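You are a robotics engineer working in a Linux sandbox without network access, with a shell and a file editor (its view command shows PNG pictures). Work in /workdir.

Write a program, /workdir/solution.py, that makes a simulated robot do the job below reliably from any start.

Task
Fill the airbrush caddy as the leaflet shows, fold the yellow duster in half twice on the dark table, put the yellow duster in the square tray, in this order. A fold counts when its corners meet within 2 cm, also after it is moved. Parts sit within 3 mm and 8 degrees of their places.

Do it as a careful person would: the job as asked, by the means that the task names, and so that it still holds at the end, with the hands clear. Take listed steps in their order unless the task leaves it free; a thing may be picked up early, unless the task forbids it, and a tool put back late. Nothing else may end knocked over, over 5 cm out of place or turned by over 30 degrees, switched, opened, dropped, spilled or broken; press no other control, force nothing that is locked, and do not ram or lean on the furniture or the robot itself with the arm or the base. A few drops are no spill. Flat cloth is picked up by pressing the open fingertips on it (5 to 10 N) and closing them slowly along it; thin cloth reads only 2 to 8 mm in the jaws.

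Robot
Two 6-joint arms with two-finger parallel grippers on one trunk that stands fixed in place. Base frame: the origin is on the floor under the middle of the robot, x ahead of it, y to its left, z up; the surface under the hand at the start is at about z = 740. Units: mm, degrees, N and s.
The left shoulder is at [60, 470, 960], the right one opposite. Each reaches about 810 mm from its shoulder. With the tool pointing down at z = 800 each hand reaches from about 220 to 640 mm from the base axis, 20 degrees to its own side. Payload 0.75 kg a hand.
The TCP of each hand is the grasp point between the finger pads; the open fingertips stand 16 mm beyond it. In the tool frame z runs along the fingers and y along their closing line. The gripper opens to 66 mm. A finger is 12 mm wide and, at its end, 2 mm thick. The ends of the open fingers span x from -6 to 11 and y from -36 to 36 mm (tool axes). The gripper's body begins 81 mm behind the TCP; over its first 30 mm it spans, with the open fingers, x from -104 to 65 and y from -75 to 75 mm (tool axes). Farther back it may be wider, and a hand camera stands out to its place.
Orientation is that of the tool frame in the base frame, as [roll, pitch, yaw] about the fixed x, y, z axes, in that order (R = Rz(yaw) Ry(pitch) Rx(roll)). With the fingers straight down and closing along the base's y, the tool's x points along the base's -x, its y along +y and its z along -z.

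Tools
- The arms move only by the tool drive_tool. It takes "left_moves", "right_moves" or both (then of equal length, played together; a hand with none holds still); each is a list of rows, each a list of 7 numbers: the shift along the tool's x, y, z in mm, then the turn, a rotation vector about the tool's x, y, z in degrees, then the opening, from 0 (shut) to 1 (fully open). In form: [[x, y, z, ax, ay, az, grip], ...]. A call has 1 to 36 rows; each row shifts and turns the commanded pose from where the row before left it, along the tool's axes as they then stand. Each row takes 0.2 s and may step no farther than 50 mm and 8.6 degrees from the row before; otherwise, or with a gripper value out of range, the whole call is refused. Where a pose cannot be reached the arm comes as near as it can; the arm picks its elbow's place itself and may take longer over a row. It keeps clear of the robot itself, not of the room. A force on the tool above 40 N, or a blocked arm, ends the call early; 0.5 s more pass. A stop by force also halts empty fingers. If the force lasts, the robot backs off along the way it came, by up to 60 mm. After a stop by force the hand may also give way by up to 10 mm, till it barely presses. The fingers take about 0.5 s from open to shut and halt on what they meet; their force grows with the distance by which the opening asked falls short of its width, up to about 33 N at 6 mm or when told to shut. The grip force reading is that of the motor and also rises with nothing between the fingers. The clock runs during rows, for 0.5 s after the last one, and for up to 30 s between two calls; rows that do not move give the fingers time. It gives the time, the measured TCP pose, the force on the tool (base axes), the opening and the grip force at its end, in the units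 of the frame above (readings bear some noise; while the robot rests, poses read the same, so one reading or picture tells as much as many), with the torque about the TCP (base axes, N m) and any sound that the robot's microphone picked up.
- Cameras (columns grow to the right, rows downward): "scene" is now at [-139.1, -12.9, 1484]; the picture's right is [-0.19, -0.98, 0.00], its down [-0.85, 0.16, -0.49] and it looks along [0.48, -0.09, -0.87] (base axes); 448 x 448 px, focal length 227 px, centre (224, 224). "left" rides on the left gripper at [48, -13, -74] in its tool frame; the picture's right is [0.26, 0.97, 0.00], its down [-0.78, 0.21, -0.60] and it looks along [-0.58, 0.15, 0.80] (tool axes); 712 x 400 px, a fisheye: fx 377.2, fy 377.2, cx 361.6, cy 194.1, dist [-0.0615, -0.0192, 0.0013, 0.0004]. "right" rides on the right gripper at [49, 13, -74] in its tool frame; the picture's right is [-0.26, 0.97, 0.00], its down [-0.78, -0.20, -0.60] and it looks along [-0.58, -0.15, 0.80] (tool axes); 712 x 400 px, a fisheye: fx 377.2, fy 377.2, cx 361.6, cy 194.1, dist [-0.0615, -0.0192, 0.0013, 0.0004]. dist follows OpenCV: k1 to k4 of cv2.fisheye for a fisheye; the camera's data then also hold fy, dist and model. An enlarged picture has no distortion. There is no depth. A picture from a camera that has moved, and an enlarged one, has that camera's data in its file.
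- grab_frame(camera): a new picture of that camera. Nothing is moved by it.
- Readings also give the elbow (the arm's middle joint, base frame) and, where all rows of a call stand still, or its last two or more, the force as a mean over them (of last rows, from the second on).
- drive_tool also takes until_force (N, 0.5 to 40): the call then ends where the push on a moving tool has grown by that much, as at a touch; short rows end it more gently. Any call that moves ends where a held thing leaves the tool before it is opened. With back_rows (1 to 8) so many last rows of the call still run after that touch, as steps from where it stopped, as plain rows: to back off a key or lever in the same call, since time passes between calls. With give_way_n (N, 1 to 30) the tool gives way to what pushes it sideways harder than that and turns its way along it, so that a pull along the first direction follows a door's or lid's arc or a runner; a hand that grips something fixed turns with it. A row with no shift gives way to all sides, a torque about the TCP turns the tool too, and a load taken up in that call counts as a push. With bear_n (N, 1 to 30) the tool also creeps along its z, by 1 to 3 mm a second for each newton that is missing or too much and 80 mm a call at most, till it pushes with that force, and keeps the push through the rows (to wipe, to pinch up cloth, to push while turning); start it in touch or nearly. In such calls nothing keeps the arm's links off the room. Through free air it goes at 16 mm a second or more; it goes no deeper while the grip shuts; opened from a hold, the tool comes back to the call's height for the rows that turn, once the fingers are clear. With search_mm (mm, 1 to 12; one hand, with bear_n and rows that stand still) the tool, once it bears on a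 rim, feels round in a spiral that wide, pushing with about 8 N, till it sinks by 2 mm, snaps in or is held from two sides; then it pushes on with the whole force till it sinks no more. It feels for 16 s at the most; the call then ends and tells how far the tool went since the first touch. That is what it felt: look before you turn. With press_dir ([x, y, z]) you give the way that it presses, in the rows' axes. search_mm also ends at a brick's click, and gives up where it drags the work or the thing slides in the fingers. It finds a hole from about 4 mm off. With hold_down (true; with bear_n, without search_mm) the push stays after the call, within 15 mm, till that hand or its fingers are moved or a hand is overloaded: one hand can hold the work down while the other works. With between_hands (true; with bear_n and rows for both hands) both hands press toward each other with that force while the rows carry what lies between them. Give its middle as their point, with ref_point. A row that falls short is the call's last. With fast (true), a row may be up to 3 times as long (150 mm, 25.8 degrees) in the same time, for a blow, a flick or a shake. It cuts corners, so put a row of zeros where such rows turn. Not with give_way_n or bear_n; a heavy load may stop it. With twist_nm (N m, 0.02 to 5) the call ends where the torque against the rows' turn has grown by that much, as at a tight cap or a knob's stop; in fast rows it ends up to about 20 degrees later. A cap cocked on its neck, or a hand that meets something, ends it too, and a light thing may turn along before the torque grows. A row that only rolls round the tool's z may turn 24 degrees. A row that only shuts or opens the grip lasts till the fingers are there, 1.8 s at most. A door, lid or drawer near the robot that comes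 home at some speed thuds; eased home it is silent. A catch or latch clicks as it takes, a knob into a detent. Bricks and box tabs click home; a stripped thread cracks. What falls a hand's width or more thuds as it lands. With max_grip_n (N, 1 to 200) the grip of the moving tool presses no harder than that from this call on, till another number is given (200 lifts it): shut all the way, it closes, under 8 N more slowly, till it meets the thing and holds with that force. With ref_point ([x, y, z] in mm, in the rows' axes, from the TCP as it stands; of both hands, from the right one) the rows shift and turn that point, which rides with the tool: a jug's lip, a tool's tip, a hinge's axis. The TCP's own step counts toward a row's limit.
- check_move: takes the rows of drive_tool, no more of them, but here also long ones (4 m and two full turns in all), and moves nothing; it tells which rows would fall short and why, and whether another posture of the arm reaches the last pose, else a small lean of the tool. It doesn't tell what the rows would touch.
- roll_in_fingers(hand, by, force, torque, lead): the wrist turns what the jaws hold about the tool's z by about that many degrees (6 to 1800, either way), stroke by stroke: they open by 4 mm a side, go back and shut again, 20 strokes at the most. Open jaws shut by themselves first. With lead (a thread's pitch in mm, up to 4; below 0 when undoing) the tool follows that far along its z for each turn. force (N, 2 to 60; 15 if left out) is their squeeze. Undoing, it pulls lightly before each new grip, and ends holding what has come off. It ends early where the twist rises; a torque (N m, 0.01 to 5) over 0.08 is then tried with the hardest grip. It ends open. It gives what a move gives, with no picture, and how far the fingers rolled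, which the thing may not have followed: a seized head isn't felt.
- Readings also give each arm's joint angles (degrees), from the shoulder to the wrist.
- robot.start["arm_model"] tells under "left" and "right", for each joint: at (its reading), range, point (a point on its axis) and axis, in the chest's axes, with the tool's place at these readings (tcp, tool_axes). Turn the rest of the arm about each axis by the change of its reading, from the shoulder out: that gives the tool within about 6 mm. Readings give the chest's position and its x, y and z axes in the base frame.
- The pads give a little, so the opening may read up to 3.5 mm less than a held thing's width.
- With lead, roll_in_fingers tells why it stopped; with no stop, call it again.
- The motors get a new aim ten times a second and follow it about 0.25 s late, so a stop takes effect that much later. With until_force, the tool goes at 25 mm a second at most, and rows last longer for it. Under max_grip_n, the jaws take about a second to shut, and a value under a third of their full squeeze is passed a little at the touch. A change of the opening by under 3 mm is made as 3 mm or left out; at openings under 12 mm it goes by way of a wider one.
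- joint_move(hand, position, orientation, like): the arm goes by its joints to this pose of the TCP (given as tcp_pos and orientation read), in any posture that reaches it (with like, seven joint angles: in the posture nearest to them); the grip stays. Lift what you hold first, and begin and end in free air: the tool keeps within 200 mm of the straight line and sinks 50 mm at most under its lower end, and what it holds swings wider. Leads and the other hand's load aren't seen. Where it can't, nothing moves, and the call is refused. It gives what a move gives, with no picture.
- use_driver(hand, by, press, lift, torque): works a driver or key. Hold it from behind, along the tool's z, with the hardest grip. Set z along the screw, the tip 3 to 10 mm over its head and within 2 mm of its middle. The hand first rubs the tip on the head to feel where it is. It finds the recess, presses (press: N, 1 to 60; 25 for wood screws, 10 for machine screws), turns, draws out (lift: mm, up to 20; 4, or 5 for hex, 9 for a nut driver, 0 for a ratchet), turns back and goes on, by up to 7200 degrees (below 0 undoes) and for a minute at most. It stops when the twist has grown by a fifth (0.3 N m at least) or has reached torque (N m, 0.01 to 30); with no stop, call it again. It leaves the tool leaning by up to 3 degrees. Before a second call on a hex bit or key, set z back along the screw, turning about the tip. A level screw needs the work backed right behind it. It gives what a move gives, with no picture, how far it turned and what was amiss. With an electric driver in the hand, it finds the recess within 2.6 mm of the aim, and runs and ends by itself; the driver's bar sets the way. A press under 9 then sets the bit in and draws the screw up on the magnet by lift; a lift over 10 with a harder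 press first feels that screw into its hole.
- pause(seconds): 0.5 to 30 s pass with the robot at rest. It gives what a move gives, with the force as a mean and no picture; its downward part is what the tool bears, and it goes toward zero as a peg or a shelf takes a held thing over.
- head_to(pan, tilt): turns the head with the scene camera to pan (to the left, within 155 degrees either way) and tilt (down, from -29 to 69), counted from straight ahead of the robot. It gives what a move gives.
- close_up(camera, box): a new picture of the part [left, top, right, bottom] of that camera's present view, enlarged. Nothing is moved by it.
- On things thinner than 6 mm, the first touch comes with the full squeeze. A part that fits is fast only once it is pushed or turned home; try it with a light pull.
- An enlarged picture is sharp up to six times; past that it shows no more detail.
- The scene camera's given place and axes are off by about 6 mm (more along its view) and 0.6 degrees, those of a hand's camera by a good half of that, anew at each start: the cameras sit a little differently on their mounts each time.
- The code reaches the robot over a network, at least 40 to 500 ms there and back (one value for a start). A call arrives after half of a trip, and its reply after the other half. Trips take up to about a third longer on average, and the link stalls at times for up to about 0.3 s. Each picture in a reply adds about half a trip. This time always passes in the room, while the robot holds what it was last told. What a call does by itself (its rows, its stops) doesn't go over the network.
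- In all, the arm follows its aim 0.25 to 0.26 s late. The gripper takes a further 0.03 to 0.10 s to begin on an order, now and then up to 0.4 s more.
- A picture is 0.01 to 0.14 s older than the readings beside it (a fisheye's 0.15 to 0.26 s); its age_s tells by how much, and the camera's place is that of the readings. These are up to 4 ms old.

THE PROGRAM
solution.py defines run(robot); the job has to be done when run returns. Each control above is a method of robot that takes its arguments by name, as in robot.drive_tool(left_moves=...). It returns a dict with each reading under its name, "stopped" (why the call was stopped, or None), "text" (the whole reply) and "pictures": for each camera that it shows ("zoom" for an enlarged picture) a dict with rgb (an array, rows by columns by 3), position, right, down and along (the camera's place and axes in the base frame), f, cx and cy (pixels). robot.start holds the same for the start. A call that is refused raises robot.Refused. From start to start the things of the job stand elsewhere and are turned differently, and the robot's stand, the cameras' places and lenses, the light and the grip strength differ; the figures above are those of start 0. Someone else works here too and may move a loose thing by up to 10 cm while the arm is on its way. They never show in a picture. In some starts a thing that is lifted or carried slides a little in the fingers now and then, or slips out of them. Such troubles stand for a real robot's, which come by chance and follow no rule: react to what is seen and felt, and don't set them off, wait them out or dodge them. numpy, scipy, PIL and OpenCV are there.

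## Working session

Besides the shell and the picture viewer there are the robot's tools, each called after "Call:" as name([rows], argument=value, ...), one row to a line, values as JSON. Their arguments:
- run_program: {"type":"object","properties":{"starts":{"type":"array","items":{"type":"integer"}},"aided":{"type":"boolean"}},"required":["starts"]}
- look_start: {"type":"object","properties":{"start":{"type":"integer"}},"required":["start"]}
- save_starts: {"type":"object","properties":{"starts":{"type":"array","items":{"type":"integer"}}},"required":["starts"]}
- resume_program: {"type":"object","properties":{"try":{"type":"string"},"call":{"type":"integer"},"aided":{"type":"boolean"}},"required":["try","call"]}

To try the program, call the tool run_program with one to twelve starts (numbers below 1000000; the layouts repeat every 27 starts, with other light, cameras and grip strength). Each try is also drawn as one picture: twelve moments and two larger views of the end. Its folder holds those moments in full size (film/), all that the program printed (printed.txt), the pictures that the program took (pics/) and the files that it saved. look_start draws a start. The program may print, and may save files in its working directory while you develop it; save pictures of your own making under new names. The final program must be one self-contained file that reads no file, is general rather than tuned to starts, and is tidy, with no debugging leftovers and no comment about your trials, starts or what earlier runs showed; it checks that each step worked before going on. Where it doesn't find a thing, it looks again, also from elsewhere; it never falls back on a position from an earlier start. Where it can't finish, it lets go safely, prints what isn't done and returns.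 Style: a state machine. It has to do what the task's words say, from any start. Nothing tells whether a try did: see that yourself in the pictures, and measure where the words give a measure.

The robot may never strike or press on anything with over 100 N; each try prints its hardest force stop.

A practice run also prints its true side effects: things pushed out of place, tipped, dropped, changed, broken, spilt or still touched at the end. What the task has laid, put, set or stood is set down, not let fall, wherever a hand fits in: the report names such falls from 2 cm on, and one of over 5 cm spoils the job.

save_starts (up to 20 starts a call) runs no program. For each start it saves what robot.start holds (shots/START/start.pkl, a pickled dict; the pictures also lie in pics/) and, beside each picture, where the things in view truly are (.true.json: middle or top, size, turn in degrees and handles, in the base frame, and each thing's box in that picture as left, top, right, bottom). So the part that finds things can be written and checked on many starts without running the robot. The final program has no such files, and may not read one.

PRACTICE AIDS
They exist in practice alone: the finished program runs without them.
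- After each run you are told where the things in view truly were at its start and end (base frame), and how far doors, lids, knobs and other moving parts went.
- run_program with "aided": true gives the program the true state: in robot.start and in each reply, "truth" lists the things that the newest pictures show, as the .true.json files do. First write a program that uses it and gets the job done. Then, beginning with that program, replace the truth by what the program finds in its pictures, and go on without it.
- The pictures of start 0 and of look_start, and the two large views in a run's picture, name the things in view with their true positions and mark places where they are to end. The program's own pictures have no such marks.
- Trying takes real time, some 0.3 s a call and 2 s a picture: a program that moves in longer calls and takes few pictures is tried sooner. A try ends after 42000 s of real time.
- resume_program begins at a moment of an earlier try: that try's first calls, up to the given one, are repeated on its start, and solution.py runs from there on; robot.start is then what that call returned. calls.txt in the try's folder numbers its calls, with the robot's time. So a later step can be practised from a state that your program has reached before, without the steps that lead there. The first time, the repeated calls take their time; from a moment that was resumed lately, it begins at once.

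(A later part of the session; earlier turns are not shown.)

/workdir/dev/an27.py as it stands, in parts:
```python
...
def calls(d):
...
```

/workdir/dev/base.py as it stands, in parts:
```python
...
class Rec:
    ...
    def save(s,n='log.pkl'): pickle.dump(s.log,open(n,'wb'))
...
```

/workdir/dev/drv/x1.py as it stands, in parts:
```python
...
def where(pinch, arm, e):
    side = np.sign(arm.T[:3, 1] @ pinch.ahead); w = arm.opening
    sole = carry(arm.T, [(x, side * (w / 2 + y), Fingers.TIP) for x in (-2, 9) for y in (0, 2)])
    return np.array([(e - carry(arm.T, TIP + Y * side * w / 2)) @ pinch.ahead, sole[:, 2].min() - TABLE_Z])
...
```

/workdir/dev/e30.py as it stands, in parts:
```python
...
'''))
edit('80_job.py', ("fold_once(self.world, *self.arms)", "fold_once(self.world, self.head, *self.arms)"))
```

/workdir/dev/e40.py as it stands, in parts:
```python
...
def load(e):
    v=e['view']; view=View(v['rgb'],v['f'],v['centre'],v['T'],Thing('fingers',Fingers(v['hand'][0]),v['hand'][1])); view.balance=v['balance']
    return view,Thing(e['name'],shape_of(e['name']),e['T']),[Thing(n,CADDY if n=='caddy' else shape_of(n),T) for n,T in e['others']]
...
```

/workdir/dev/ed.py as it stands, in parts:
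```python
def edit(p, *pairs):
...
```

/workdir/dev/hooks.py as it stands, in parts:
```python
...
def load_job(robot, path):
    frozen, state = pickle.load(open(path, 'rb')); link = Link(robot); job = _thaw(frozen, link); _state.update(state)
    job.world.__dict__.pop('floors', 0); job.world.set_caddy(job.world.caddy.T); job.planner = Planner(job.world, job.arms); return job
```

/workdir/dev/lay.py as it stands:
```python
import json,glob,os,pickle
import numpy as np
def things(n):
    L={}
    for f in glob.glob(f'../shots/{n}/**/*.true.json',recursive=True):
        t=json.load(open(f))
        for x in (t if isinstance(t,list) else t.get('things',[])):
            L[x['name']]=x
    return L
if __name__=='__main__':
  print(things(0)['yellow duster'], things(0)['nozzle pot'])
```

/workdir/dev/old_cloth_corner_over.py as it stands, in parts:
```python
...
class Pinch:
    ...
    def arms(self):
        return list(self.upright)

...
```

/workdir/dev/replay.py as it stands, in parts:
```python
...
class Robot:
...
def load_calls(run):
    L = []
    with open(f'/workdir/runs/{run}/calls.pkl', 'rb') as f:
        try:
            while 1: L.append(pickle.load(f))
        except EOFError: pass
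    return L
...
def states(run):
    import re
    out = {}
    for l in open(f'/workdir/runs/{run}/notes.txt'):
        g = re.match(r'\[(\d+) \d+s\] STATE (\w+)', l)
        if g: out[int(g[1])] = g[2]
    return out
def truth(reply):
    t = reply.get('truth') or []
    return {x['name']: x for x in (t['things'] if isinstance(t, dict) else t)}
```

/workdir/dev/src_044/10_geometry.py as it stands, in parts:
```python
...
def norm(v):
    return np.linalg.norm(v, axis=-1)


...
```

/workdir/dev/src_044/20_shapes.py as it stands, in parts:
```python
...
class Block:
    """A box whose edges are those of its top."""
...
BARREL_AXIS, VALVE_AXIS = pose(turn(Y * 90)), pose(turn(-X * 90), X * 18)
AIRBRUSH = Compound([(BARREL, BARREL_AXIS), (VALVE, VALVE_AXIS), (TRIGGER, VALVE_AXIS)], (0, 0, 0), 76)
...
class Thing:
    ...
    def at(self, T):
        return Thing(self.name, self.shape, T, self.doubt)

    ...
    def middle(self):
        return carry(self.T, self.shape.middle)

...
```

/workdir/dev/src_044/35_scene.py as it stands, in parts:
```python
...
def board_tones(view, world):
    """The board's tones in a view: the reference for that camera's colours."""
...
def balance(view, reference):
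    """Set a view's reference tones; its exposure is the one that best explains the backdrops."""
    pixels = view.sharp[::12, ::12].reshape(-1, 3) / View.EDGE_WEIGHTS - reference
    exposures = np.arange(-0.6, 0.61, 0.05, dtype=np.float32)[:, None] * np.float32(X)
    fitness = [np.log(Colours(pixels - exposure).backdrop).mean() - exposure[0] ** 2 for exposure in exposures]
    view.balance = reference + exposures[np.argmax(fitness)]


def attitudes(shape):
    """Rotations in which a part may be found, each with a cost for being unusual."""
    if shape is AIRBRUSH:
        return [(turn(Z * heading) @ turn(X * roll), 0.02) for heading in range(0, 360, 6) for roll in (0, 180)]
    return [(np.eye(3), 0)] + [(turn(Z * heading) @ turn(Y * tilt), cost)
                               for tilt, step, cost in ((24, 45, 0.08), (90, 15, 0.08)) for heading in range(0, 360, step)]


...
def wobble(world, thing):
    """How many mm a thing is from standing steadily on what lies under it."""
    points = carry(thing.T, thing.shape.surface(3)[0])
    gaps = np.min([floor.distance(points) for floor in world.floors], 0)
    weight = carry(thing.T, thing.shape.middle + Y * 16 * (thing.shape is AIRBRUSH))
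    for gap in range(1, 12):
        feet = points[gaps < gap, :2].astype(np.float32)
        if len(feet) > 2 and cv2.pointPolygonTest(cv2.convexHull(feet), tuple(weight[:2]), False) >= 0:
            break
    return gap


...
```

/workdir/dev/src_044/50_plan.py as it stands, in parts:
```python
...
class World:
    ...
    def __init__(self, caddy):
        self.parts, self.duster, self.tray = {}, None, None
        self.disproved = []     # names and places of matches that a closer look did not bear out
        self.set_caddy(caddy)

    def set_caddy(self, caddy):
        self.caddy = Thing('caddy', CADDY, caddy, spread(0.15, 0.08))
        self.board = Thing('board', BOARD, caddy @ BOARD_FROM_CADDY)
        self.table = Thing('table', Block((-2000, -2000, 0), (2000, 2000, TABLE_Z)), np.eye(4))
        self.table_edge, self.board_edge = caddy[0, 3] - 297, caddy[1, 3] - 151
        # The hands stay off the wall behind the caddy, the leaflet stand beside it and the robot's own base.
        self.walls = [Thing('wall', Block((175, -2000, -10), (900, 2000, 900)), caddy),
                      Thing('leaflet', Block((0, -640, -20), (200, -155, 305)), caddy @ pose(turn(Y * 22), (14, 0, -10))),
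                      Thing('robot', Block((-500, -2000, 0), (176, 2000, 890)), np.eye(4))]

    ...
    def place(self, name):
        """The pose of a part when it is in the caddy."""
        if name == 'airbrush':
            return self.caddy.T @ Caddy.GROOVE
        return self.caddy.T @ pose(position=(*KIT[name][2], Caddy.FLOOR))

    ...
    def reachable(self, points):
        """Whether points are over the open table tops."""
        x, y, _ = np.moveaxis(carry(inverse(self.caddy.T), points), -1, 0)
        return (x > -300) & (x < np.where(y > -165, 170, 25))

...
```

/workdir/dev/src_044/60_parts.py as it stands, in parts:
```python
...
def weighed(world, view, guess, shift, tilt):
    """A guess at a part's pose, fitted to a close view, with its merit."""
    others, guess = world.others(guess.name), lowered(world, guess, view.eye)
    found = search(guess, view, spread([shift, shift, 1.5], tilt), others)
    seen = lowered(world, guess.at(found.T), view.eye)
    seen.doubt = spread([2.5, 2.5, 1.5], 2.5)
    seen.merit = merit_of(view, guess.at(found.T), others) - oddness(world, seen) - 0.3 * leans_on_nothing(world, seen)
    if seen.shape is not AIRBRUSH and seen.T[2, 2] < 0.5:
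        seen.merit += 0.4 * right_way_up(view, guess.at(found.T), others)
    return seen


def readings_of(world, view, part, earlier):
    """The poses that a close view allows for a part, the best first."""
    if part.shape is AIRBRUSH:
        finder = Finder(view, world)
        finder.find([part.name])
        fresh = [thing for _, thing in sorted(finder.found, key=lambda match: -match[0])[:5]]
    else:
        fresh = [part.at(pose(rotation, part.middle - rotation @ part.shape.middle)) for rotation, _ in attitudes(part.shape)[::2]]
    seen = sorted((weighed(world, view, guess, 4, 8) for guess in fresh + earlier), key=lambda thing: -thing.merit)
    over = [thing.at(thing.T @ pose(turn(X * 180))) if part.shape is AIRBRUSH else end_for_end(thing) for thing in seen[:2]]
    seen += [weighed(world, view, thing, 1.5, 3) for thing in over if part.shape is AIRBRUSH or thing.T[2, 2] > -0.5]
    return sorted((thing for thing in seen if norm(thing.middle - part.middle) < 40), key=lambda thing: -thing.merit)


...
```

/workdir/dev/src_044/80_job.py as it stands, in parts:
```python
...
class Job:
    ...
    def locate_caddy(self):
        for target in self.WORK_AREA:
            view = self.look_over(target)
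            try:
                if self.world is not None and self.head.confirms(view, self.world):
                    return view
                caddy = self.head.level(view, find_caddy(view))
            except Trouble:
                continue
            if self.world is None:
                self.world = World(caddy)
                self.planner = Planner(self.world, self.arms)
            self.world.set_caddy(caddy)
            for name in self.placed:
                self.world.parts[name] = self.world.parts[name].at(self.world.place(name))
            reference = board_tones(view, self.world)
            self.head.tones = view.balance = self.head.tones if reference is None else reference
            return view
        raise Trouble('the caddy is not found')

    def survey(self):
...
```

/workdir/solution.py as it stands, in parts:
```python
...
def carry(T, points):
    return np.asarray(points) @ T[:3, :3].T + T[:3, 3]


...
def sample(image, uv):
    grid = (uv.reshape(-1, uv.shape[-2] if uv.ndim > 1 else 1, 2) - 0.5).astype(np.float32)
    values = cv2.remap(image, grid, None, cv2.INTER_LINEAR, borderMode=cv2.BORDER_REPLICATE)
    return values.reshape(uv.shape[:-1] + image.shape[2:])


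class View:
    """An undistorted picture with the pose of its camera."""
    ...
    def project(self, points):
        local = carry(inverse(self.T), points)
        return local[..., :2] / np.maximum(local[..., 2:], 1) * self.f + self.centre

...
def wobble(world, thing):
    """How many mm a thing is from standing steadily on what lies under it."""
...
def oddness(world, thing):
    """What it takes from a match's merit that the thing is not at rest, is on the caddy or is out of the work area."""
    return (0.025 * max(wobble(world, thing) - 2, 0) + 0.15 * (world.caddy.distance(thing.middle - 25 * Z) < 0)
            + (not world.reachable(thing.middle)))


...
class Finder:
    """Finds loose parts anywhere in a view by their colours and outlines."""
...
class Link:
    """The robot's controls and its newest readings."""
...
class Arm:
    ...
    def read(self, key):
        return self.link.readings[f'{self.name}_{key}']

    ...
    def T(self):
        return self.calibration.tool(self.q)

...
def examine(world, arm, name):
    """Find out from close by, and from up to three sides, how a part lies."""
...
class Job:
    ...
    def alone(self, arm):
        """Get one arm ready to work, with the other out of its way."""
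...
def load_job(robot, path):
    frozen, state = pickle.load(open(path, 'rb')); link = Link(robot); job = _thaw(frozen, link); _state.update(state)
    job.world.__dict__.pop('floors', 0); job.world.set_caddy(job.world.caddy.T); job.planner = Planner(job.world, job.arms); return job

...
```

```bash
cd /workdir/dev; cat > lf.py <<'EOF'
import sys,glob,pickle,types,os,numpy as np,cv2
m=types.ModuleType('m'); exec(compile(open('/workdir/solution.py').read(),'new','exec'),m.__dict__); globals().update({k:v for k,v in m.__dict__.items() if k[0]!='_'})
rows=[];ims=[]
for d in sorted(glob.glob('../runs/04[34]_*')+glob.glob('../runs/0[23][0-9]_*')[::2]):
    fs=sorted(glob.glob(d+'/ov/*.pkl'))
    if not fs: continue
    try: e=pickle.load(open(fs[0],'rb'))
    except Exception: continue
    if e['hand']: continue
    v=View(e['rgb'],e['f'],e['centre'],e['T']); v.balance=e['balance']; C=e['caddy']
    ys=np.arange(-130,-330,-2.); hs=np.arange(4,100,4.)
    P=carry(C,np.array([[(30+h*.4,y,h-10) for y in ys] for h in hs]).reshape(-1,3))
    t=(sample(v.sharp,v.project(P))/View.EDGE_WEIGHTS-v.balance).reshape(len(hs),len(ys),3)
    prof=np.median(t[3:18,:,0],0)
    k=np.argmax((prof>0)&(ys<-155))
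    n=int(d.split('start')[1]); rows.append((n%27,os.path.basename(d),ys[k],prof[k-8:k+5:2].round(2).tolist()))
    ims.append(sample(v.rgb.astype('f4'),v.project(P)).reshape(len(hs),len(ys),3)[::-1])
for r in sorted(rows): print(*r)
EOF
python lf.py | awk '{print $1,$2,$3, $4,$5,$6,$7,$8,$9,$10}' | head -120
```

```text
0 023_start999 -184.0 [-0.5199999809265137, -0.5799999833106995, -0.699999988079071, -0.7900000214576721, 0.07000000029802322, 0.10000000149011612, -0.019999999552965164]
0 027_start1674 -184.0 [-0.5199999809265137, -0.5899999737739563, -0.699999988079071, -0.7599999904632568, 0.05999999865889549, 0.10999999940395355, -0.07000000029802322]
0 028_start1971 -184.0 [-0.5400000214576721, -0.5799999833106995, -0.6899999976158142, -0.7900000214576721, 0.07000000029802322, 0.10000000149011612, 0.0]
0 044_start20115 -184.0 [-0.5400000214576721, -0.5699999928474426, -0.6899999976158142, -0.800000011920929, 0.05000000074505806, 0.09000000357627869, -0.05000000074505806]
1 043_start1810 -192.0 [-0.5600000023841858, -0.6200000047683716, -0.6899999976158142, -0.7900000214576721, 0.11999999731779099, 0.14000000059604645, -0.009999999776482582]
2 027_start1676 -230.0 [-0.5699999928474426, -0.6399999856948853, -0.7099999785423279, -0.5299999713897705, 0.1599999964237213, 0.1599999964237213, 0.05999999865889549]
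2 044_start20144 -230.0 [-0.5799999833106995, -0.6299999952316284, -0.7099999785423279, -0.7300000190734863, 0.15000000596046448, 0.15000000596046448, 0.019999999552965164]
3 023_start1083 -244.0 [-0.6299999952316284, -0.5799999833106995, -0.20999999344348907, -0.2199999988079071, 0.15000000596046448, 0.14000000059604645, 0.07000000029802322]
3 044_start20010 -242.0 [-0.6100000143051147, -0.6000000238418579, -0.18000000715255737, -0.20000000298023224, 0.0, 0.12999999523162842, 0.07999999821186066]
4 026_start1381 -182.0 [-0.550000011920929, -0.550000011920929, -0.6100000143051147, -0.7400000095367432, 0.10999999940395355, 0.10000000149011612, -0.019999999552965164]
4 043_start1705 -182.0 [-0.550000011920929, -0.550000011920929, -0.6000000238418579, -0.75, 0.10000000149011612, 0.09000000357627869, -0.029999999329447746]
5 026_start1463 -226.0 [-0.5099999904632568, -0.5600000023841858, -0.6200000047683716, -0.6700000166893005, 0.17000000178813934, 0.1599999964237213, 0.05999999865889549]
5 027_start1679 -226.0 [-0.5099999904632568, -0.550000011920929, -0.5899999737739563, -0.6399999856948853, 0.17000000178813934, 0.1599999964237213, 0.07000000029802322]
5 028_start2057 -226.0 [-0.5199999809265137, -0.5400000214576721, -0.6000000238418579, -0.6800000071525574, 0.17000000178813934, 0.1599999964237213, 0.09000000357627869]
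5 031_start4109 -226.0 [-0.5199999809265137, -0.5400000214576721, -0.5899999737739563, -0.6399999856948853, 0.17000000178813934, 0.1599999964237213, 0.10000000149011612]
5 036_start4622 -226.0 [-0.5099999904632568, -0.550000011920929, -0.6000000238418579, -0.6600000262260437, 0.17000000178813934, 0.17000000178813934, 0.09000000357627869]
5 039_start5702 -226.0 [-0.5199999809265137, -0.5400000214576721, -0.5899999737739563, -0.6700000166893005, 0.1599999964237213, 0.15000000596046448, 0.03999999910593033]
5 044_start20174 -226.0 [-0.5199999809265137, -0.5400000214576721, -0.6000000238418579, -0.6399999856948853, 0.18000000715255737, 0.17000000178813934, 0.10000000149011612]
6 044_start20202 -178.0 [-0.5600000023841858, -0.5699999928474426, -0.5899999737739563, -0.6800000071525574, 0.09000000357627869, 0.10000000149011612, -0.029999999329447746]
7 027_start1681 -192.0 [-0.49000000953674316, -0.5400000214576721, -0.6200000047683716, -0.7200000286102295, 0.12999999523162842, 0.14000000059604645, 0.009999999776482582]
7 036_start4651 -192.0 [-0.5, -0.5600000023841858, -0.6200000047683716, -0.7200000286102295, 0.12999999523162842, 0.14000000059604645, -0.009999999776482582]
7 039_start5596 -192.0 [-0.49000000953674316, -0.5600000023841858, -0.6100000143051147, -0.699999988079071, 0.12999999523162842, 0.12999999523162842, -0.05999999865889549]
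7 043_start1843 -192.0 [-0.49000000953674316, -0.550000011920929, -0.6299999952316284, -0.7200000286102295, 0.11999999731779099, 0.12999999523162842, 0.019999999552965164]
8 023_start1169 -218.0 [-0.5199999809265137, -0.550000011920929, -0.5699999928474426, -0.6200000047683716, 0.12999999523162842, 0.14000000059604645, 0.009999999776482582]
8 026_start1547 -218.0 [-0.5199999809265137, -0.5400000214576721, -0.5600000023841858, -0.6000000238418579, 0.15000000596046448, 0.14000000059604645, -0.0]
8 028_start2114 -218.0 [-0.5299999713897705, -0.5600000023841858, -0.5699999928474426, -0.6200000047683716, 0.14000000059604645, 0.12999999523162842, -0.03999999910593033]
8 029_start2411 -218.0 [-0.5299999713897705, -0.5400000214576721, -0.5699999928474426, -0.6200000047683716, 0.14000000059604645, 0.14000000059604645, 0.009999999776482582]
8 030_start2735 -218.0 [-0.5099999904632568, -0.5400000214576721, -0.5799999833106995, -0.6000000238418579, 0.15000000596046448, 0.12999999523162842, 0.009999999776482582]
8 044_start20042 -218.0 [-0.5199999809265137, -0.550000011920929, -0.5699999928474426, -0.6200000047683716, 0.15000000596046448, 0.14000000059604645, -0.019999999552965164]
9 026_start1413 -206.0 [-0.46000000834465027, -0.5099999904632568, -0.5699999928474426, -0.6399999856948853, 0.12999999523162842, 0.14000000059604645, 0.019999999552965164]
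9 043_start1710 -206.0 [-0.49000000953674316, -0.5199999809265137, -0.5899999737739563, -0.6499999761581421, 0.12999999523162842, 0.11999999731779099, 0.029999999329447746]
9 044_start20070 -206.0 [-0.47999998927116394, -0.5199999809265137, -0.5799999833106995, -0.6399999856948853, 0.11999999731779099, 0.12999999523162842, 0.019999999552965164]
10 023_start1198 -214.0 [-0.5699999928474426, -0.5899999737739563, -0.6499999761581421, -0.75, 0.17000000178813934, 0.17000000178813934, 0.07000000029802322]
10 029_start2494 -214.0 [-0.5199999809265137, -0.5699999928474426, -0.6399999856948853, -0.7300000190734863, 0.18000000715255737, 0.18000000715255737, 0.07999999821186066]
10 030_start2818 -214.0 [-0.5400000214576721, -0.5799999833106995, -0.6700000166893005, -0.7400000095367432, 0.17000000178813934, 0.17000000178813934, 0.10999999940395355]
10 044_start20233 -214.0 [-0.550000011920929, -0.5799999833106995, -0.6600000262260437, -0.7699999809265137, 0.18000000715255737, 0.18000000715255737, 0.07000000029802322]
11 026_start1658 -174.0 [-0.5799999833106995, -0.5899999737739563, -0.6000000238418579, -0.6899999976158142, 0.1599999964237213, 0.15000000596046448, 0.05999999865889549]
11 028_start2009 -174.0 [-0.5600000023841858, -0.5600000023841858, -0.5899999737739563, -0.6700000166893005, 0.17000000178813934, 0.1599999964237213, 0.07000000029802322]
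11 029_start2306 -174.0 [-0.5600000023841858, -0.5600000023841858, -0.6000000238418579, -0.699999988079071, 0.17000000178813934, 0.1599999964237213, 0.07999999821186066]
11 036_start4574 -174.0 [-0.5600000023841858, -0.5799999833106995, -0.6100000143051147, -0.6600000262260437, 0.15000000596046448, 0.15000000596046448, 0.07999999821186066]
11 043_start1739 -174.0 [-0.5600000023841858, -0.5600000023841858, -0.6200000047683716, -0.6899999976158142, 0.17000000178813934, 0.1599999964237213, 0.09000000357627869]
12 021_start741 -170.0 [-0.5600000023841858, -0.6000000238418579, -0.6200000047683716, -0.6600000262260437, 0.1599999964237213, 0.15000000596046448, 0.09000000357627869]
12 021_start795 -170.0 [-0.550000011920929, -0.5799999833106995, -0.5899999737739563, -0.6600000262260437, 0.1599999964237213, 0.1599999964237213, 0.07999999821186066]
12 021_start903 -170.0 [-0.550000011920929, -0.5899999737739563, -0.6100000143051147, -0.6700000166893005, 0.15000000596046448, 0.15000000596046448, 0.10000000149011612]
12 021_start930 -170.0 [-0.550000011920929, -0.5799999833106995, -0.6000000238418579, -0.6499999761581421, 0.1599999964237213, 0.1599999964237213, 0.10000000149011612]
12 021_start984 -170.0 [-0.550000011920929, -0.5799999833106995, -0.6000000238418579, -0.6100000143051147, 0.15000000596046448, 0.15000000596046448, 0.09000000357627869]
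12 026_start1443 -170.0 [-0.5600000023841858, -0.6000000238418579, -0.6200000047683716, -0.6800000071525574, 0.1599999964237213, 0.15000000596046448, 0.05999999865889549]
12 028_start2145 -170.0 [-0.5699999928474426, -0.6000000238418579, -0.6200000047683716, -0.6200000047683716, 0.15000000596046448, 0.15000000596046448, 0.10000000149011612]
12 029_start2442 -170.0 [-0.550000011920929, -0.5899999737739563, -0.6000000238418579, -0.6000000238418579, 0.1599999964237213, 0.15000000596046448, 0.07999999821186066]
12 030_start2766 -170.0 [-0.550000011920929, -0.6000000238418579, -0.6200000047683716, -0.6299999952316284, 0.1599999964237213, 0.15000000596046448, 0.10000000149011612]
12 031_start4143 -170.0 [-0.5400000214576721, -0.5799999833106995, -0.6100000143051147, -0.6200000047683716, 0.1599999964237213, 0.1599999964237213, 0.10999999940395355]
12 039_start5655 -170.0 [-0.5600000023841858, -0.5899999737739563, -0.6100000143051147, -0.6299999952316284, 0.1599999964237213, 0.15000000596046448, 0.10000000149011612]
12 044_start20262 -170.0 [-0.5600000023841858, -0.5899999737739563, -0.6200000047683716, -0.6299999952316284, 0.15000000596046448, 0.15000000596046448, 0.07999999821186066]
13 023_start1228 -228.0 [-0.5, -0.550000011920929, -0.6000000238418579, -0.6499999761581421, 0.07000000029802322, 0.15000000596046448, 0.05999999865889549]
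13 044_start20290 -228.0 [-0.5, -0.5400000214576721, -0.6000000238418579, -0.6499999761581421, 0.009999999776482582, 0.15000000596046448, 0.09000000357627869]
14 026_start3038 -186.0 [-0.5299999713897705, -0.550000011920929, -0.5899999737739563, -0.6499999761581421, 0.07999999821186066, 0.11999999731779099, 0.009999999776482582]
14 044_start20318 -186.0 [-0.5199999809265137, -0.5400000214576721, -0.5799999833106995, -0.6499999761581421, 0.05999999865889549, 0.10999999940395355, 0.0]
15 026_start3039 -198.0 [-0.6499999761581421, -0.6899999976158142, -0.3700000047683716, -0.20999999344348907, 0.09000000357627869, 0.14000000059604645, 0.05000000074505806]
16 043_start1744 -180.0 [-0.5199999809265137, -0.5699999928474426, -0.6200000047683716, -0.6800000071525574, 0.07000000029802322, 0.1599999964237213, 0.11999999731779099]
17 023_start1259 -204.0 [-0.5, -0.5299999713897705, -0.5899999737739563, -0.6299999952316284, 0.09000000357627869, 0.10999999940395355, 0.009999999776482582]
18 029_start2583 -230.0 [-0.47999998927116394, -0.5099999904632568, -0.550000011920929, -0.6200000047683716, 0.11999999731779099, 0.12999999523162842, -0.019999999552965164]
18 030_start2907 -230.0 [-0.46000000834465027, -0.5, -0.5400000214576721, -0.6100000143051147, 0.15000000596046448, 0.14000000059604645, -0.009999999776482582]
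18 036_start4851 -230.0 [-0.47999998927116394, -0.5, -0.5400000214576721, -0.6000000238418579, 0.14000000059604645, 0.12999999523162842, -0.019999999552965164]
18 037_start4932 -230.0 [-0.46000000834465027, -0.5, -0.5400000214576721, -0.6000000238418579, 0.14000000059604645, 0.14000000059604645, -0.009999999776482582]
18 037_start4986 -230.0 [-0.4699999988079071, -0.49000000953674316, -0.5400000214576721, -0.6100000143051147, 0.12999999523162842, 0.12999999523162842, 0.009999999776482582]
18 037_start5040 -230.0 [-0.47999998927116394, -0.5099999904632568, -0.5600000023841858, -0.6200000047683716, 0.14000000059604645, 0.11999999731779099, -0.03999999910593033]
18 038_start5310 -230.0 [-0.47999998927116394, -0.5, -0.5400000214576721, -0.6100000143051147, 0.14000000059604645, 0.12999999523162842, -0.009999999776482582]
18 038_start5499 -230.0 [-0.4699999988079071, -0.5, -0.5400000214576721, -0.6000000238418579, 0.11999999731779099, 0.14000000059604645, 0.009999999776482582]
18 039_start5742 -230.0 [-0.47999998927116394, -0.5, -0.5400000214576721, -0.6100000143051147, 0.15000000596046448, 0.14000000059604645, -0.019999999552965164]
18 039_start5823 -230.0 [-0.47999998927116394, -0.5099999904632568, -0.550000011920929, -0.6200000047683716, 0.11999999731779099, 0.11999999731779099, -0.029999999329447746]
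18 043_start1773 -230.0 [-0.47999998927116394, -0.5099999904632568, -0.550000011920929, -0.6100000143051147, 0.12999999523162842, 0.12999999523162842, 0.009999999776482582]
19 030_start2854 -182.0 [-0.5299999713897705, -0.6000000238418579, -0.6700000166893005, -0.8100000023841858, 0.17000000178813934, 0.1599999964237213, 0.029999999329447746]
19 036_start4798 -182.0 [-0.550000011920929, -0.5899999737739563, -0.6899999976158142, -0.7900000214576721, 0.1599999964237213, 0.1599999964237213, 0.05000000074505806]
19 039_start5635 -182.0 [-0.5400000214576721, -0.5899999737739563, -0.6899999976158142, -0.8100000023841858, 0.18000000715255737, 0.17000000178813934, 0.05999999865889549]
19 043_start1774 -182.0 [-0.5400000214576721, -0.6100000143051147, -0.6899999976158142, -0.7599999904632568, 0.17000000178813934, 0.1599999964237213, 0.07000000029802322]
20 043_start1802 -222.0 [-0.5099999904632568, -0.550000011920929, -0.5899999737739563, -0.6800000071525574, 0.12999999523162842, 0.12999999523162842, 0.0]
21 020_start183 -204.0 [-0.5400000214576721, -0.6000000238418579, -0.6800000071525574, -0.7300000190734863, 0.12999999523162842, 0.12999999523162842, 0.05999999865889549]
21 020_start291 -204.0 [-0.550000011920929, -0.6200000047683716, -0.6899999976158142, -0.7900000214576721, 0.11999999731779099, 0.11999999731779099, 0.07999999821186066]
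21 020_start318 -202.0 [-0.5099999904632568, -0.5699999928474426, -0.6499999761581421, -0.75, 0.03999999910593033, 0.11999999731779099, 0.07000000029802322]
21 020_start345 -204.0 [-0.5299999713897705, -0.6200000047683716, -0.6899999976158142, -0.7400000095367432, 0.15000000596046448, 0.14000000059604645, 0.10999999940395355]
21 020_start48 -204.0 [-0.5299999713897705, -0.6299999952316284, -0.7099999785423279, -0.75, 0.14000000059604645, 0.14000000059604645, 0.10000000149011612]
21 028_start1965 -202.0 [-0.5099999904632568, -0.5799999833106995, -0.6499999761581421, -0.7400000095367432, 0.019999999552965164, 0.14000000059604645, 0.03999999910593033]
21 029_start2289 -202.0 [-0.5299999713897705, -0.6000000238418579, -0.6700000166893005, -0.7599999904632568, 0.009999999776482582, 0.15000000596046448, 0.05999999865889549]
21 030_start2613 -202.0 [-0.5, -0.5799999833106995, -0.6600000262260437, -0.75, 0.019999999552965164, 0.12999999523162842, 0.029999999329447746]
21 031_start4071 -202.0 [-0.5199999809265137, -0.5799999833106995, -0.6600000262260437, -0.7699999809265137, 0.019999999552965164, 0.14000000059604645, 0.03999999910593033]
21 037_start5016 -202.0 [-0.5099999904632568, -0.5699999928474426, -0.6399999856948853, -0.75, 0.009999999776482582, 0.11999999731779099, 0.07000000029802322]
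21 038_start5205 -204.0 [-0.5400000214576721, -0.6000000238418579, -0.6800000071525574, -0.800000011920929, 0.10999999940395355, 0.11999999731779099, 0.09000000357627869]
21 038_start5448 -202.0 [-0.5099999904632568, -0.5799999833106995, -0.6499999761581421, -0.7300000190734863, 0.029999999329447746, 0.11999999731779099, 0.07999999821186066]
21 039_start5529 -202.0 [-0.49000000953674316, -0.5799999833106995, -0.6399999856948853, -0.7400000095367432, 0.009999999776482582, 0.10999999940395355, 0.019999999552965164]
22 043_start1858 -176.0 [-0.6000000238418579, -0.6299999952316284, -0.7300000190734863, -0.1899999976158142, 0.10999999940395355, 0.11999999731779099, 0.019999999552965164]
23 026_start3047 -200.0 [-0.550000011920929, -0.6100000143051147, -0.699999988079071, -0.7900000214576721, 0.07000000029802322, 0.11999999731779099, 0.03999999910593033]
23 044_start20111 -200.0 [-0.5299999713897705, -0.5799999833106995, -0.6800000071525574, -0.7699999809265137, 0.019999999552965164, 0.11999999731779099, 0.009999999776482582]
24 043_start1806 -202.0 [-0.5, -0.6000000238418579, -0.6800000071525574, -0.800000011920929, 0.11999999731779099, 0.10000000149011612, -0.0]
25 023_start1294 -212.0 [-0.5899999737739563, -0.6200000047683716, -0.6600000262260437, -0.7099999785423279, 0.15000000596046448, 0.14000000059604645, 0.07999999821186066]
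25 028_start2266 -212.0 [-0.5899999737739563, -0.6200000047683716, -0.6600000262260437, -0.75, 0.15000000596046448, 0.15000000596046448, 0.09000000357627869]
25 029_start2563 -212.0 [-0.5799999833106995, -0.6200000047683716, -0.6600000262260437, -0.7799999713897705, 0.15000000596046448, 0.14000000059604645, 0.07999999821186066]
25 031_start4210 -210.0 [-0.5600000023841858, -0.6100000143051147, -0.6499999761581421, -0.7099999785423279, 0.009999999776482582, 0.15000000596046448, 0.09000000357627869]
26 030_start2672 -230.0 [-0.5199999809265137, -0.5699999928474426, -0.6399999856948853, -0.6600000262260437, 0.15000000596046448, 0.15000000596046448, 0.029999999329447746]
26 036_start4616 -228.0 [-0.5, -0.5600000023841858, -0.6299999952316284, -0.7300000190734863, 0.009999999776482582, 0.15000000596046448, 0.10999999940395355]
26 037_start4913 -228.0 [-0.5, -0.5600000023841858, -0.6100000143051147, -0.6800000071525574, 0.019999999552965164, 0.17000000178813934, 0.12999999523162842]
26 037_start5102 -230.0 [-0.5099999904632568, -0.5600000023841858, -0.6499999761581421, -0.6899999976158142, 0.17000000178813934, 0.1599999964237213, 0.05000000074505806]
26 038_start5291 -230.0 [-0.5299999713897705, -0.5799999833106995, -0.6499999761581421, -0.5699999928474426, 0.1599999964237213, 0.1599999964237213, 0.05999999865889549]
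26 043_start1835 -230.0 [-0.5299999713897705, -0.6100000143051147, -0.6800000071525574, -0.5600000023841858, 0.15000000596046448, 0.14000000059604645, 0.07000000029802322]
```

```bash
cd /workdir/dev; for r in 023_start1198 026_start1522 029_start2494 030_start2818; do echo $r; grep -h "PLAN airbrush\|TROUBLE\|examined airb" ../runs/$r/notes.txt | cut -c1-170 | head -12; done; python - <<EOF
from lay import *
for n in range(27):
    a=things(n).get('airbrush'); print(n,a and (a['centre'],a['yaw'],a['tilt']),end='; ')
EOF
python - <<EOF
from PIL import Image
import glob
d='../runs/044_start20233/ov/'
fs=[sorted(glob.glob(d+'009_*.jpg'))[0]]+sorted(glob.glob(d+'019_*.jpg'))[:1]+sorted(glob.glob(d+'021_*.jpg'))[:1]
W=Image.new('RGB',(1500,1300))
im=Image.open(fs[0]); print(im.size); W.paste(im.crop((100,100,1300,900)).resize((1200,800)),(0,0))
for i,f in enumerate(fs[1:]):
    im=Image.open(f); im.thumbnail((750,500)); W.paste(im,(750*i,800))
W.save('a.png')
EOF
```

```text
023_start1198
[21 79s] PLAN airbrush left True 13.51 12.6 [ 0.1  -0.41 -0.91] [619.44 191.84 769.  ] [ 31.83  28.42 116.5   50.38  23.43  50.23] [ 20.    66.21  34.77  22.72  72.48 106
[287 568s] TROUBLE fill the fingers do not get round the blue paint bottle
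026_start1522
029_start2494
[78 182s] TROUBLE fill the fingers do not get round the brass hose coupler
030_start2818
[180 436s] TROUBLE fold_again only one layer is in the fingers
[210 490s] TROUBLE fold_again only one layer is in the fingers
[241 546s] TROUBLE fold_again only one layer is in the fingers
[271 600s] TROUBLE fold_again only one layer is in the fingers
[303 656s] TROUBLE fold_again only one layer is in the fingers
0 ([317.0, 130.0, 756.0], -90.0, 0); 1 ([367.0, 180.0, 756.0], -90.0, 0); 2 ([367.0, 230.0, 756.0], -90.0, 0); 3 ([342.0, 180.0, 756.0], -97.0, 0); 4 ([317.0, 230.0, 756.0], -90.0, 0); 5 ([417.0, 280.0, 756.0], -90.0, 0); 6 ([293.0, 366.0, 761.0], 73.0, 37); 7 ([387.0, 36.0, 748.0], -140.0, 0); 8 ([375.0, 286.0, 749.0], -106.0, 25); 9 ([367.0, 280.0, 756.0], -90.0, 0); 10 ([382.0, 193.0, 756.0], -118.0, 0); 11 ([417.0, 280.0, 756.0], -90.0, 0); 12 ([317.0, 280.0, 756.0], -90.0, 0); 13 ([367.0, 280.0, 756.0], -90.0, 0); 14 ([298.0, 142.0, 756.0], -70.0, 0); 15 ([504.0, 329.0, 746.0], 164.0, 0); 16 ([367.0, 180.0, 756.0], -90.0, 0); 17 ([377.0, 500.0, 751.0], 88.0, 21); 18 ([317.0, 330.0, 756.0], -90.0, 0); 19 ([417.0, 180.0, 756.0], -90.0, 0); 20 ([317.0, 129.0, 753.0], 63.0, 15); 21 ([334.0, 358.0, 751.0], 14.0, 21); 22 ([317.0, 180.0, 756.0], -90.0, 0); 23 ([317.0, 180.0, 756.0], -90.0, 0); 24 ([317.0, 180.0, 756.0], -90.0, 0); 25 ([302.0, 327.0, 746.0], 95.0, 180); 26 ([417.0, 230.0, 756.0], -90.0, 0); (1344, 896)
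```

View /workdir/dev/a.png

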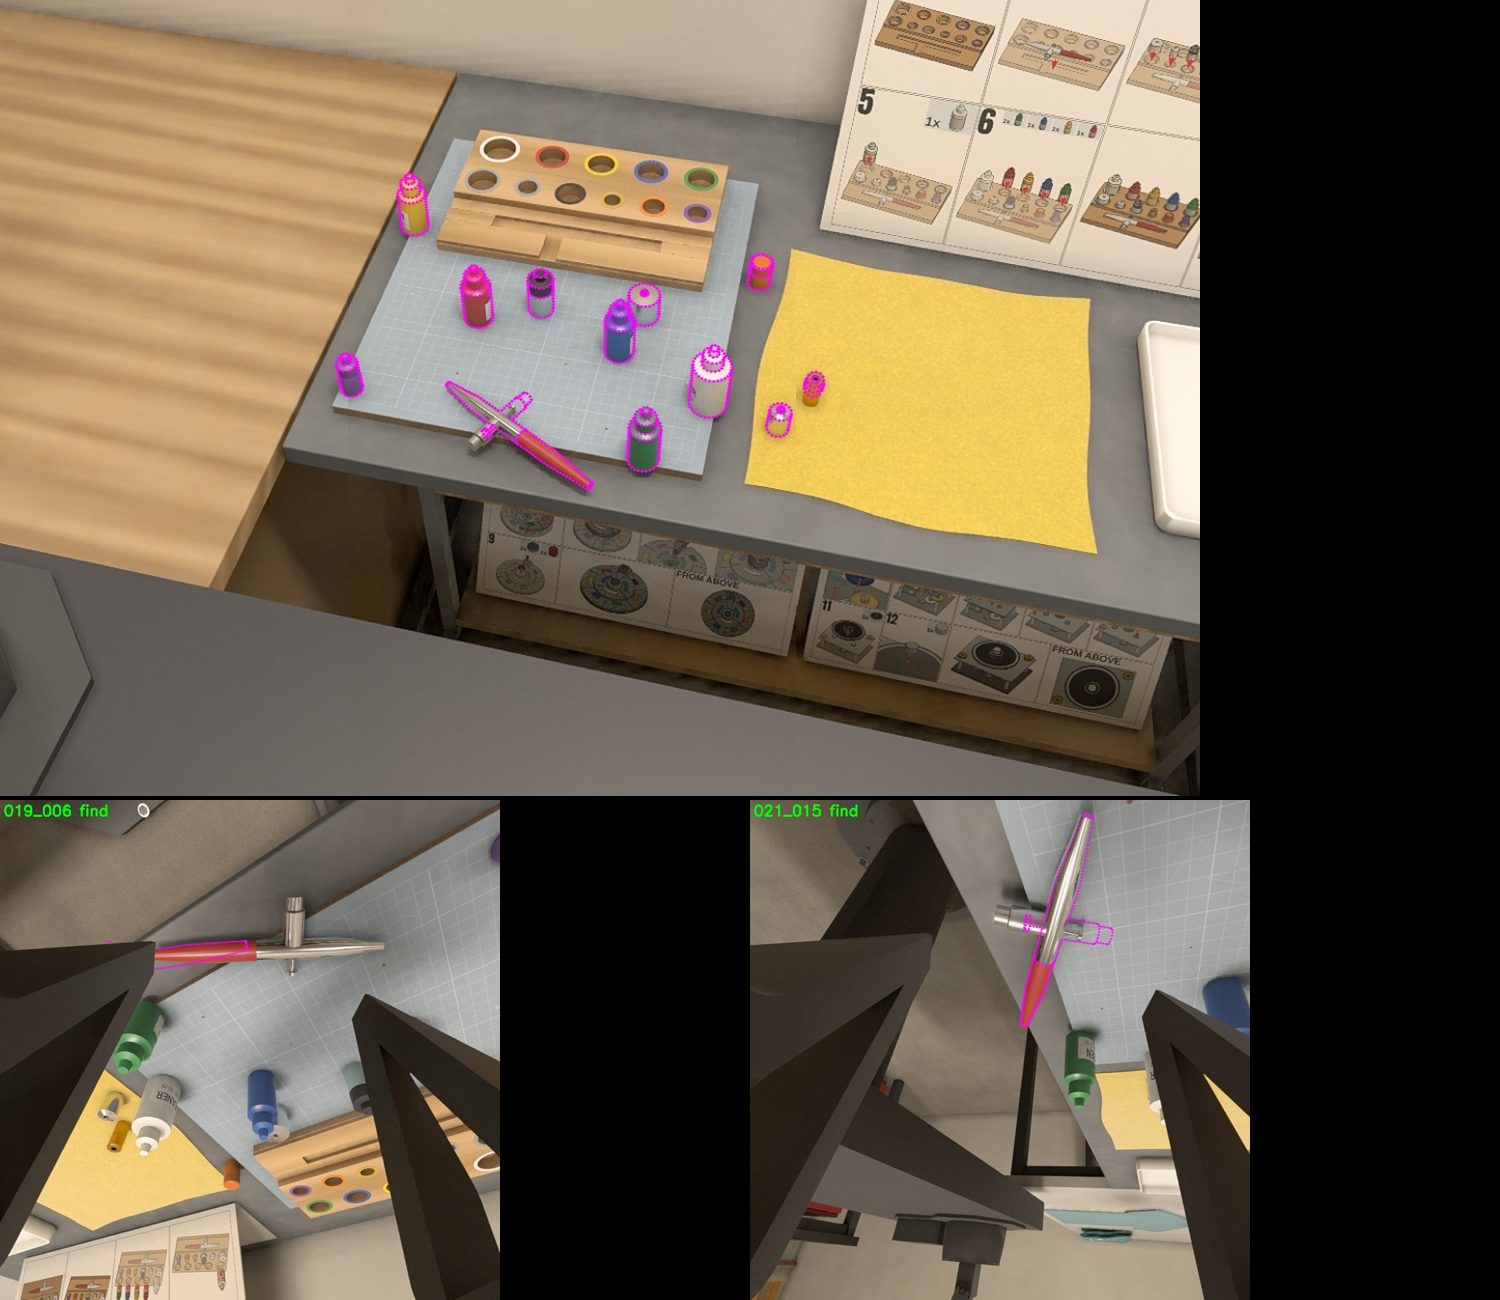

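```bash
cd /workdir/dev; grep -n "AIRBRUSH\b\|BARREL\|VALVE\|TRIGGER" ../src/20_shapes.py; cat > e44.py <<'EOF'
import sys,re,types,numpy as np
from replay import *
def newmod():
    m=types.ModuleType('m'); exec(compile(open('/workdir/solution.py').read(),'new','exec'),m.__dict__)
    m.search=m._search; m.Link.call=m._call; m.Finder.find=m._find; m.save_job=lambda *a:None; return m
run='044_start20233'; calls=load_calls(run); m=newmod(); st=states(run); print(list(st.items())[:6])
n=[k for k,v in st.items() if v=='fill'][0]
job=m.load_job(Robot(calls,n),f'/workdir/runs/{run}/jobs/{n}.pkl')
w0=m.weighed
def w(world,view,guess,shift,tilt):
    s=w0(world,view,guess,shift,tilt); print('   ',s.middle.round(1),s.T[:3,2].round(2),round(s.merit,2),'wobble',m.wobble(world,s),round(m.oddness(world,s),2)); return s
m.weighed=w; m.note=lambda *a:print(*a) if 'exam' in a[0] else None
try: m.examine(job.world,job.alone(job.arms[0]),'airbrush')
except End as e: print(e)
print(truth(calls[n-1][2]).get('airbrush') or [truth(c[2]).get('airbrush') for c in calls[:n] if truth(c[2]).get('airbrush')][-1])
EOF
python e44.py
```

```text
136:BARREL = Round([(0, -75, 'red'), (3, -75, 'red'), (6.3, -35, 'red'), (6.3, -5, 'chrome'),
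138:VALVE = Round([(0, 3, 'chrome'), (5.5, 3, 'chrome'), (5.5, 24, 'chrome'), (4.4, 24, 'chrome'),
140:TRIGGER = Round([(0, -16, 'chrome'), (4, -16, 'chrome'), (4, -14, 'chrome'), (1.3, -14, 'chrome'),
142:BARREL_AXIS, VALVE_AXIS = pose(turn(Y * 90)), pose(turn(-X * 90), X * 18)
143:AIRBRUSH = Compound([(BARREL, BARREL_AXIS), (VALVE, VALVE_AXIS), (TRIGGER, VALVE_AXIS)], (0, 0, 0), 76)
144:AIRBRUSH.radius = BARREL.radius
172:    return KIT[name][0] if name in KIT else AIRBRUSH
182:    GROOVE = pose(turn(Z * 90), (-36.9, 0.2, FLOOR + BARREL.radius))
[(0, 'survey'), (9, 'fill'), (21, 'free_hands'), (22, 'survey'), (30, 'fill'), (36, 'survey')]
    [368.7 105.9 746.8] [-0.    0.02  1.  ] 0.87 wobble 2 0.0
    [368.1 109.2 752. ] [ 0.26 -0.1   0.96] 0.84 wobble 3 0.02
    [368.3 106.5 748.5] [0.09 0.03 1.  ] 0.87 wobble 3 0.02
    [369.8 129.  754.1] [-0.09 -0.13  0.99] 0.58 wobble 9 0.18
    [368.5 105.4 746.8] [-0.22  0.1   0.97] 0.76 wobble 7 0.12
    [401.6 185.8 756.3] [ 0.1  -0.03 -0.99] 0.82 wobble 5 0.08
    [368.6 108.9 749.9] [-0.07 -0.04 -1.  ] 0.57 wobble 7 0.12
    [368.8 105.9 746.5] [ 0.02 -0.02 -1.  ] 0.71 wobble 1 0.0
  examined airbrush 0.8287215482745681 0 [401.58 185.8  756.32   0.1   -0.03  -0.99]
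    [403.2 187.  757.6] [-0.08  0.03 -1.  ] 0.9 wobble 3 0.02
    [403.1 187.  757.6] [-0.08  0.02 -1.  ] 0.9 wobble 3 0.02
    [403.4 186.2 757.2] [-0.15  0.08  0.99] 0.81 wobble 8 0.15
    [403.2 187.  757.1] [-0.02  0.04  1.  ] 0.76 wobble 11 0.22
    [404.8 192.9 765. ] [-0.35  0.24 -0.9 ] 0.75 wobble 8 0.15
    [402.1 184.8 756.1] [ 0.08 -0.05 -1.  ] 0.8 wobble 5 0.08
    [403.4 187.3 757.1] [-0.01  0.03  1.  ] 0.75 wobble 11 0.22
    [403.5 187.5 757.1] [0.   0.03 1.  ] 0.75 wobble 11 0.22
  examined airbrush 0.8680705335197078 0.6131495665757266 [403.19 187.   757.59  -0.08   0.03  -1.  ] [403.42 186.2  757.19  -0.15   0.08   0.99]
{'name': 'airbrush', 'centre': [382.0, 193.0, 756.0], 'size': [150.0, 38.0, 13.0], 'yaw': -118.0, 'tilt': 0, 'foot_top_z': [750.0, 763.0]}
```

```bash
cd /workdir/dev; python - <<'EOF'
from ed import edit
edit('35_scene.py',("""    weight = carry(thing.T, thing.shape.middle + Y * 16 * (thing.shape is AIRBRUSH))
""","""    weight = carry(thing.T, VALVE_AXIS[:3, 3] + Y * 11 if thing.shape is AIRBRUSH else thing.shape.middle)
"""),
("""def attitudes(shape):
""","""def leaflet_edge(view, caddy):
    \"\"\"How far to the side of the caddy's middle the leaflet's white margin begins.\"\"\"
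    asides, heights = np.arange(-168, -280, -2), np.arange(6, 62, 4)
    points = carry(caddy, np.array([[(34 + 0.4 * z, y, z) for y in asides] for z in heights]))
    light = np.median(sample(view.sharp, view.project(points))[..., 0], 0) / View.EDGE_WEIGHTS[0] - view.balance[0]
    return asides[np.argmax(light > -0.25)]


def attitudes(shape):
"""))
edit('50_plan.py',("""        self.set_caddy(caddy)

    def set_caddy(self, caddy):
""","""        self.set_caddy(caddy)

    def set_caddy(self, caddy, leaflet=-168):
"""),
("""        self.table_edge, self.board_edge = caddy[0, 3] - 297, caddy[1, 3] - 151
""","""        self.table_edge, self.board_edge, self.leaflet = caddy[0, 3] - 297, caddy[1, 3] - 151, leaflet
"""),
("Block((0, -640, -20), (200, -155, 305))","Block((0, -640, -20), (200, leaflet + 13, 305))"),
("np.where(y > -165, 170, 25)","np.where(y > self.leaflet, 170, 25)"))
edit('80_job.py',("""            self.world.set_caddy(caddy)
            for name in self.placed:
                self.world.parts[name] = self.world.parts[name].at(self.world.place(name))
            reference = board_tones(view, self.world)
            self.head.tones = view.balance = self.head.tones if reference is None else reference
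            return view
""","""            self.world.set_caddy(caddy)
            reference = board_tones(view, self.world)
            self.head.tones = view.balance = self.head.tones if reference is None else reference
            self.world.set_caddy(caddy, leaflet_edge(view, caddy))
            for name in self.placed:
                self.world.parts[name] = self.world.parts[name].at(self.world.place(name))
            return view
"""))
edit('60_parts.py',("""    seen = sorted((weighed(world, view, guess, 4, 8) for guess in fresh + earlier), key=lambda thing: -thing.merit)
    over""","""    seen = [weighed(world, view, guess, 4, 8) for guess in fresh + earlier]
    seen = sorted((thing for thing in seen if norm(thing.middle - part.middle) < 40), key=lambda thing: -thing.merit)
    over"""),
("""    return sorted((thing for thing in seen if norm(thing.middle - part.middle) < 40), key=lambda thing: -thing.merit)
""","""    return seen
"""))
EOF
sed -i 's/job.world.set_caddy(job.world.caddy.T); job.planner/job.world.set_caddy(job.world.caddy.T, getattr(job.world, "leaflet", -168)); job.planner/' hooks.py
python build.py util c11 v; sed -n 1,60p ../src/30_vision.py | head -120; (time python e43.py airbrush $(cd ../runs; ls -d 044* 043*)) 2>&1 | cut -c1-170
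```

```text
2966 lines


# ------------------------------------------------------------------ vision

def camera_pose(picture):
    axes = np.array([picture['right'], picture['down'], picture['along']]).T
    return pose(Rotation.from_matrix(axes).as_matrix(), picture['position'])


def tones(rgb):
    """Lightness and two colour differences, all on a log scale."""
    r, g, b = cv2.split(np.log(rgb.astype(np.float32) + 20))
    return cv2.merge([(r + g + b) / 3, r - g, g - b])


# Tones of the materials against those of the board: their means and their spreads.
TONES = {
    'board': ((-0.03, 0, 0), (0.13, 0.025, 0.03)),
    'table': ((-0.4, 0.07, 0.06), (0.12, 0.022, 0.025)),
    'duster': ((-0.12, 0.24, 0.9), (0.08, 0.03, 0.06)),
    'wood': ((-0.22, 0.3, 0.43), (0.13, 0.03, 0.045)),
    'red': ((-0.7, 0.88, 0.22), (0.3, 0.17, 0.17)),
    'orange': ((-0.6, 0.6, 0.78), (0.25, 0.08, 0.3)),
    'yellow': ((-0.42, 0.25, 1.12), (0.24, 0.06, 0.3)),
    'brass': ((-0.72, 0.25, 0.72), (0.26, 0.08, 0.2)),
    'green': ((-0.7, -0.42, 0.52), (0.28, 0.14, 0.17)),
    'blue': ((-0.6, -0.18, -0.37), (0.28, 0.13, 0.13)),
    'purple': ((-0.55, 0.39, -0.42), (0.26, 0.08, 0.16)),
    'teal': ((-0.22, -0.03, 0.12), (0.2, 0.07, 0.12)),
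    'white': ((0.05, 0.1, 0.12), (0.24, 0.04, 0.07)),
    'steel': ((-0.12, 0.12, 0.14), (0.18, 0.035, 0.05)),
    'black': ((-1.0, 0.12, 0.16), (0.22, 0.08, 0.17)),
    'bore': ((-1.5, 0.45, 0.6), (0.35, 0.15, 0.3)),
}
BACKDROPS = ('board', 'table', 'duster', 'wood')


def density(image, material):
    mean, deviation = np.float32(TONES[material])
    return (1 + (((image - mean) / deviation) ** 2).sum(-1) / 10) ** -6.5 / deviation.prod()


class Colours(dict):
    """For each material, how likely each pixel of a picture shows it."""

    def __init__(self, image):
        super().__init__()
        self.image, self.backdrop = image, sum(density(image, name) for name in BACKDROPS) + 8

    @property
    def yellowness(self):
        """1 on yellow cloth in any light, 0 on wood and on grey."""
        return np.clip((self.image[..., 2] - 0.35) / 0.4, 0, 1) * (abs(self.image[..., 1] - 0.14) < 0.25)

    def __missing__(self, material):
        if material in ('chrome', 'mirror'):
            self[material] = 30 / (self.backdrop + 22)
        elif material.endswith(' label'):
            self[material] = np.maximum(self[material.split()[0]], self['white'])
        else:
Still running in the background as job /tmp/bash_jobs.1000/f53c4a39cb0f (pid 12079).
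```

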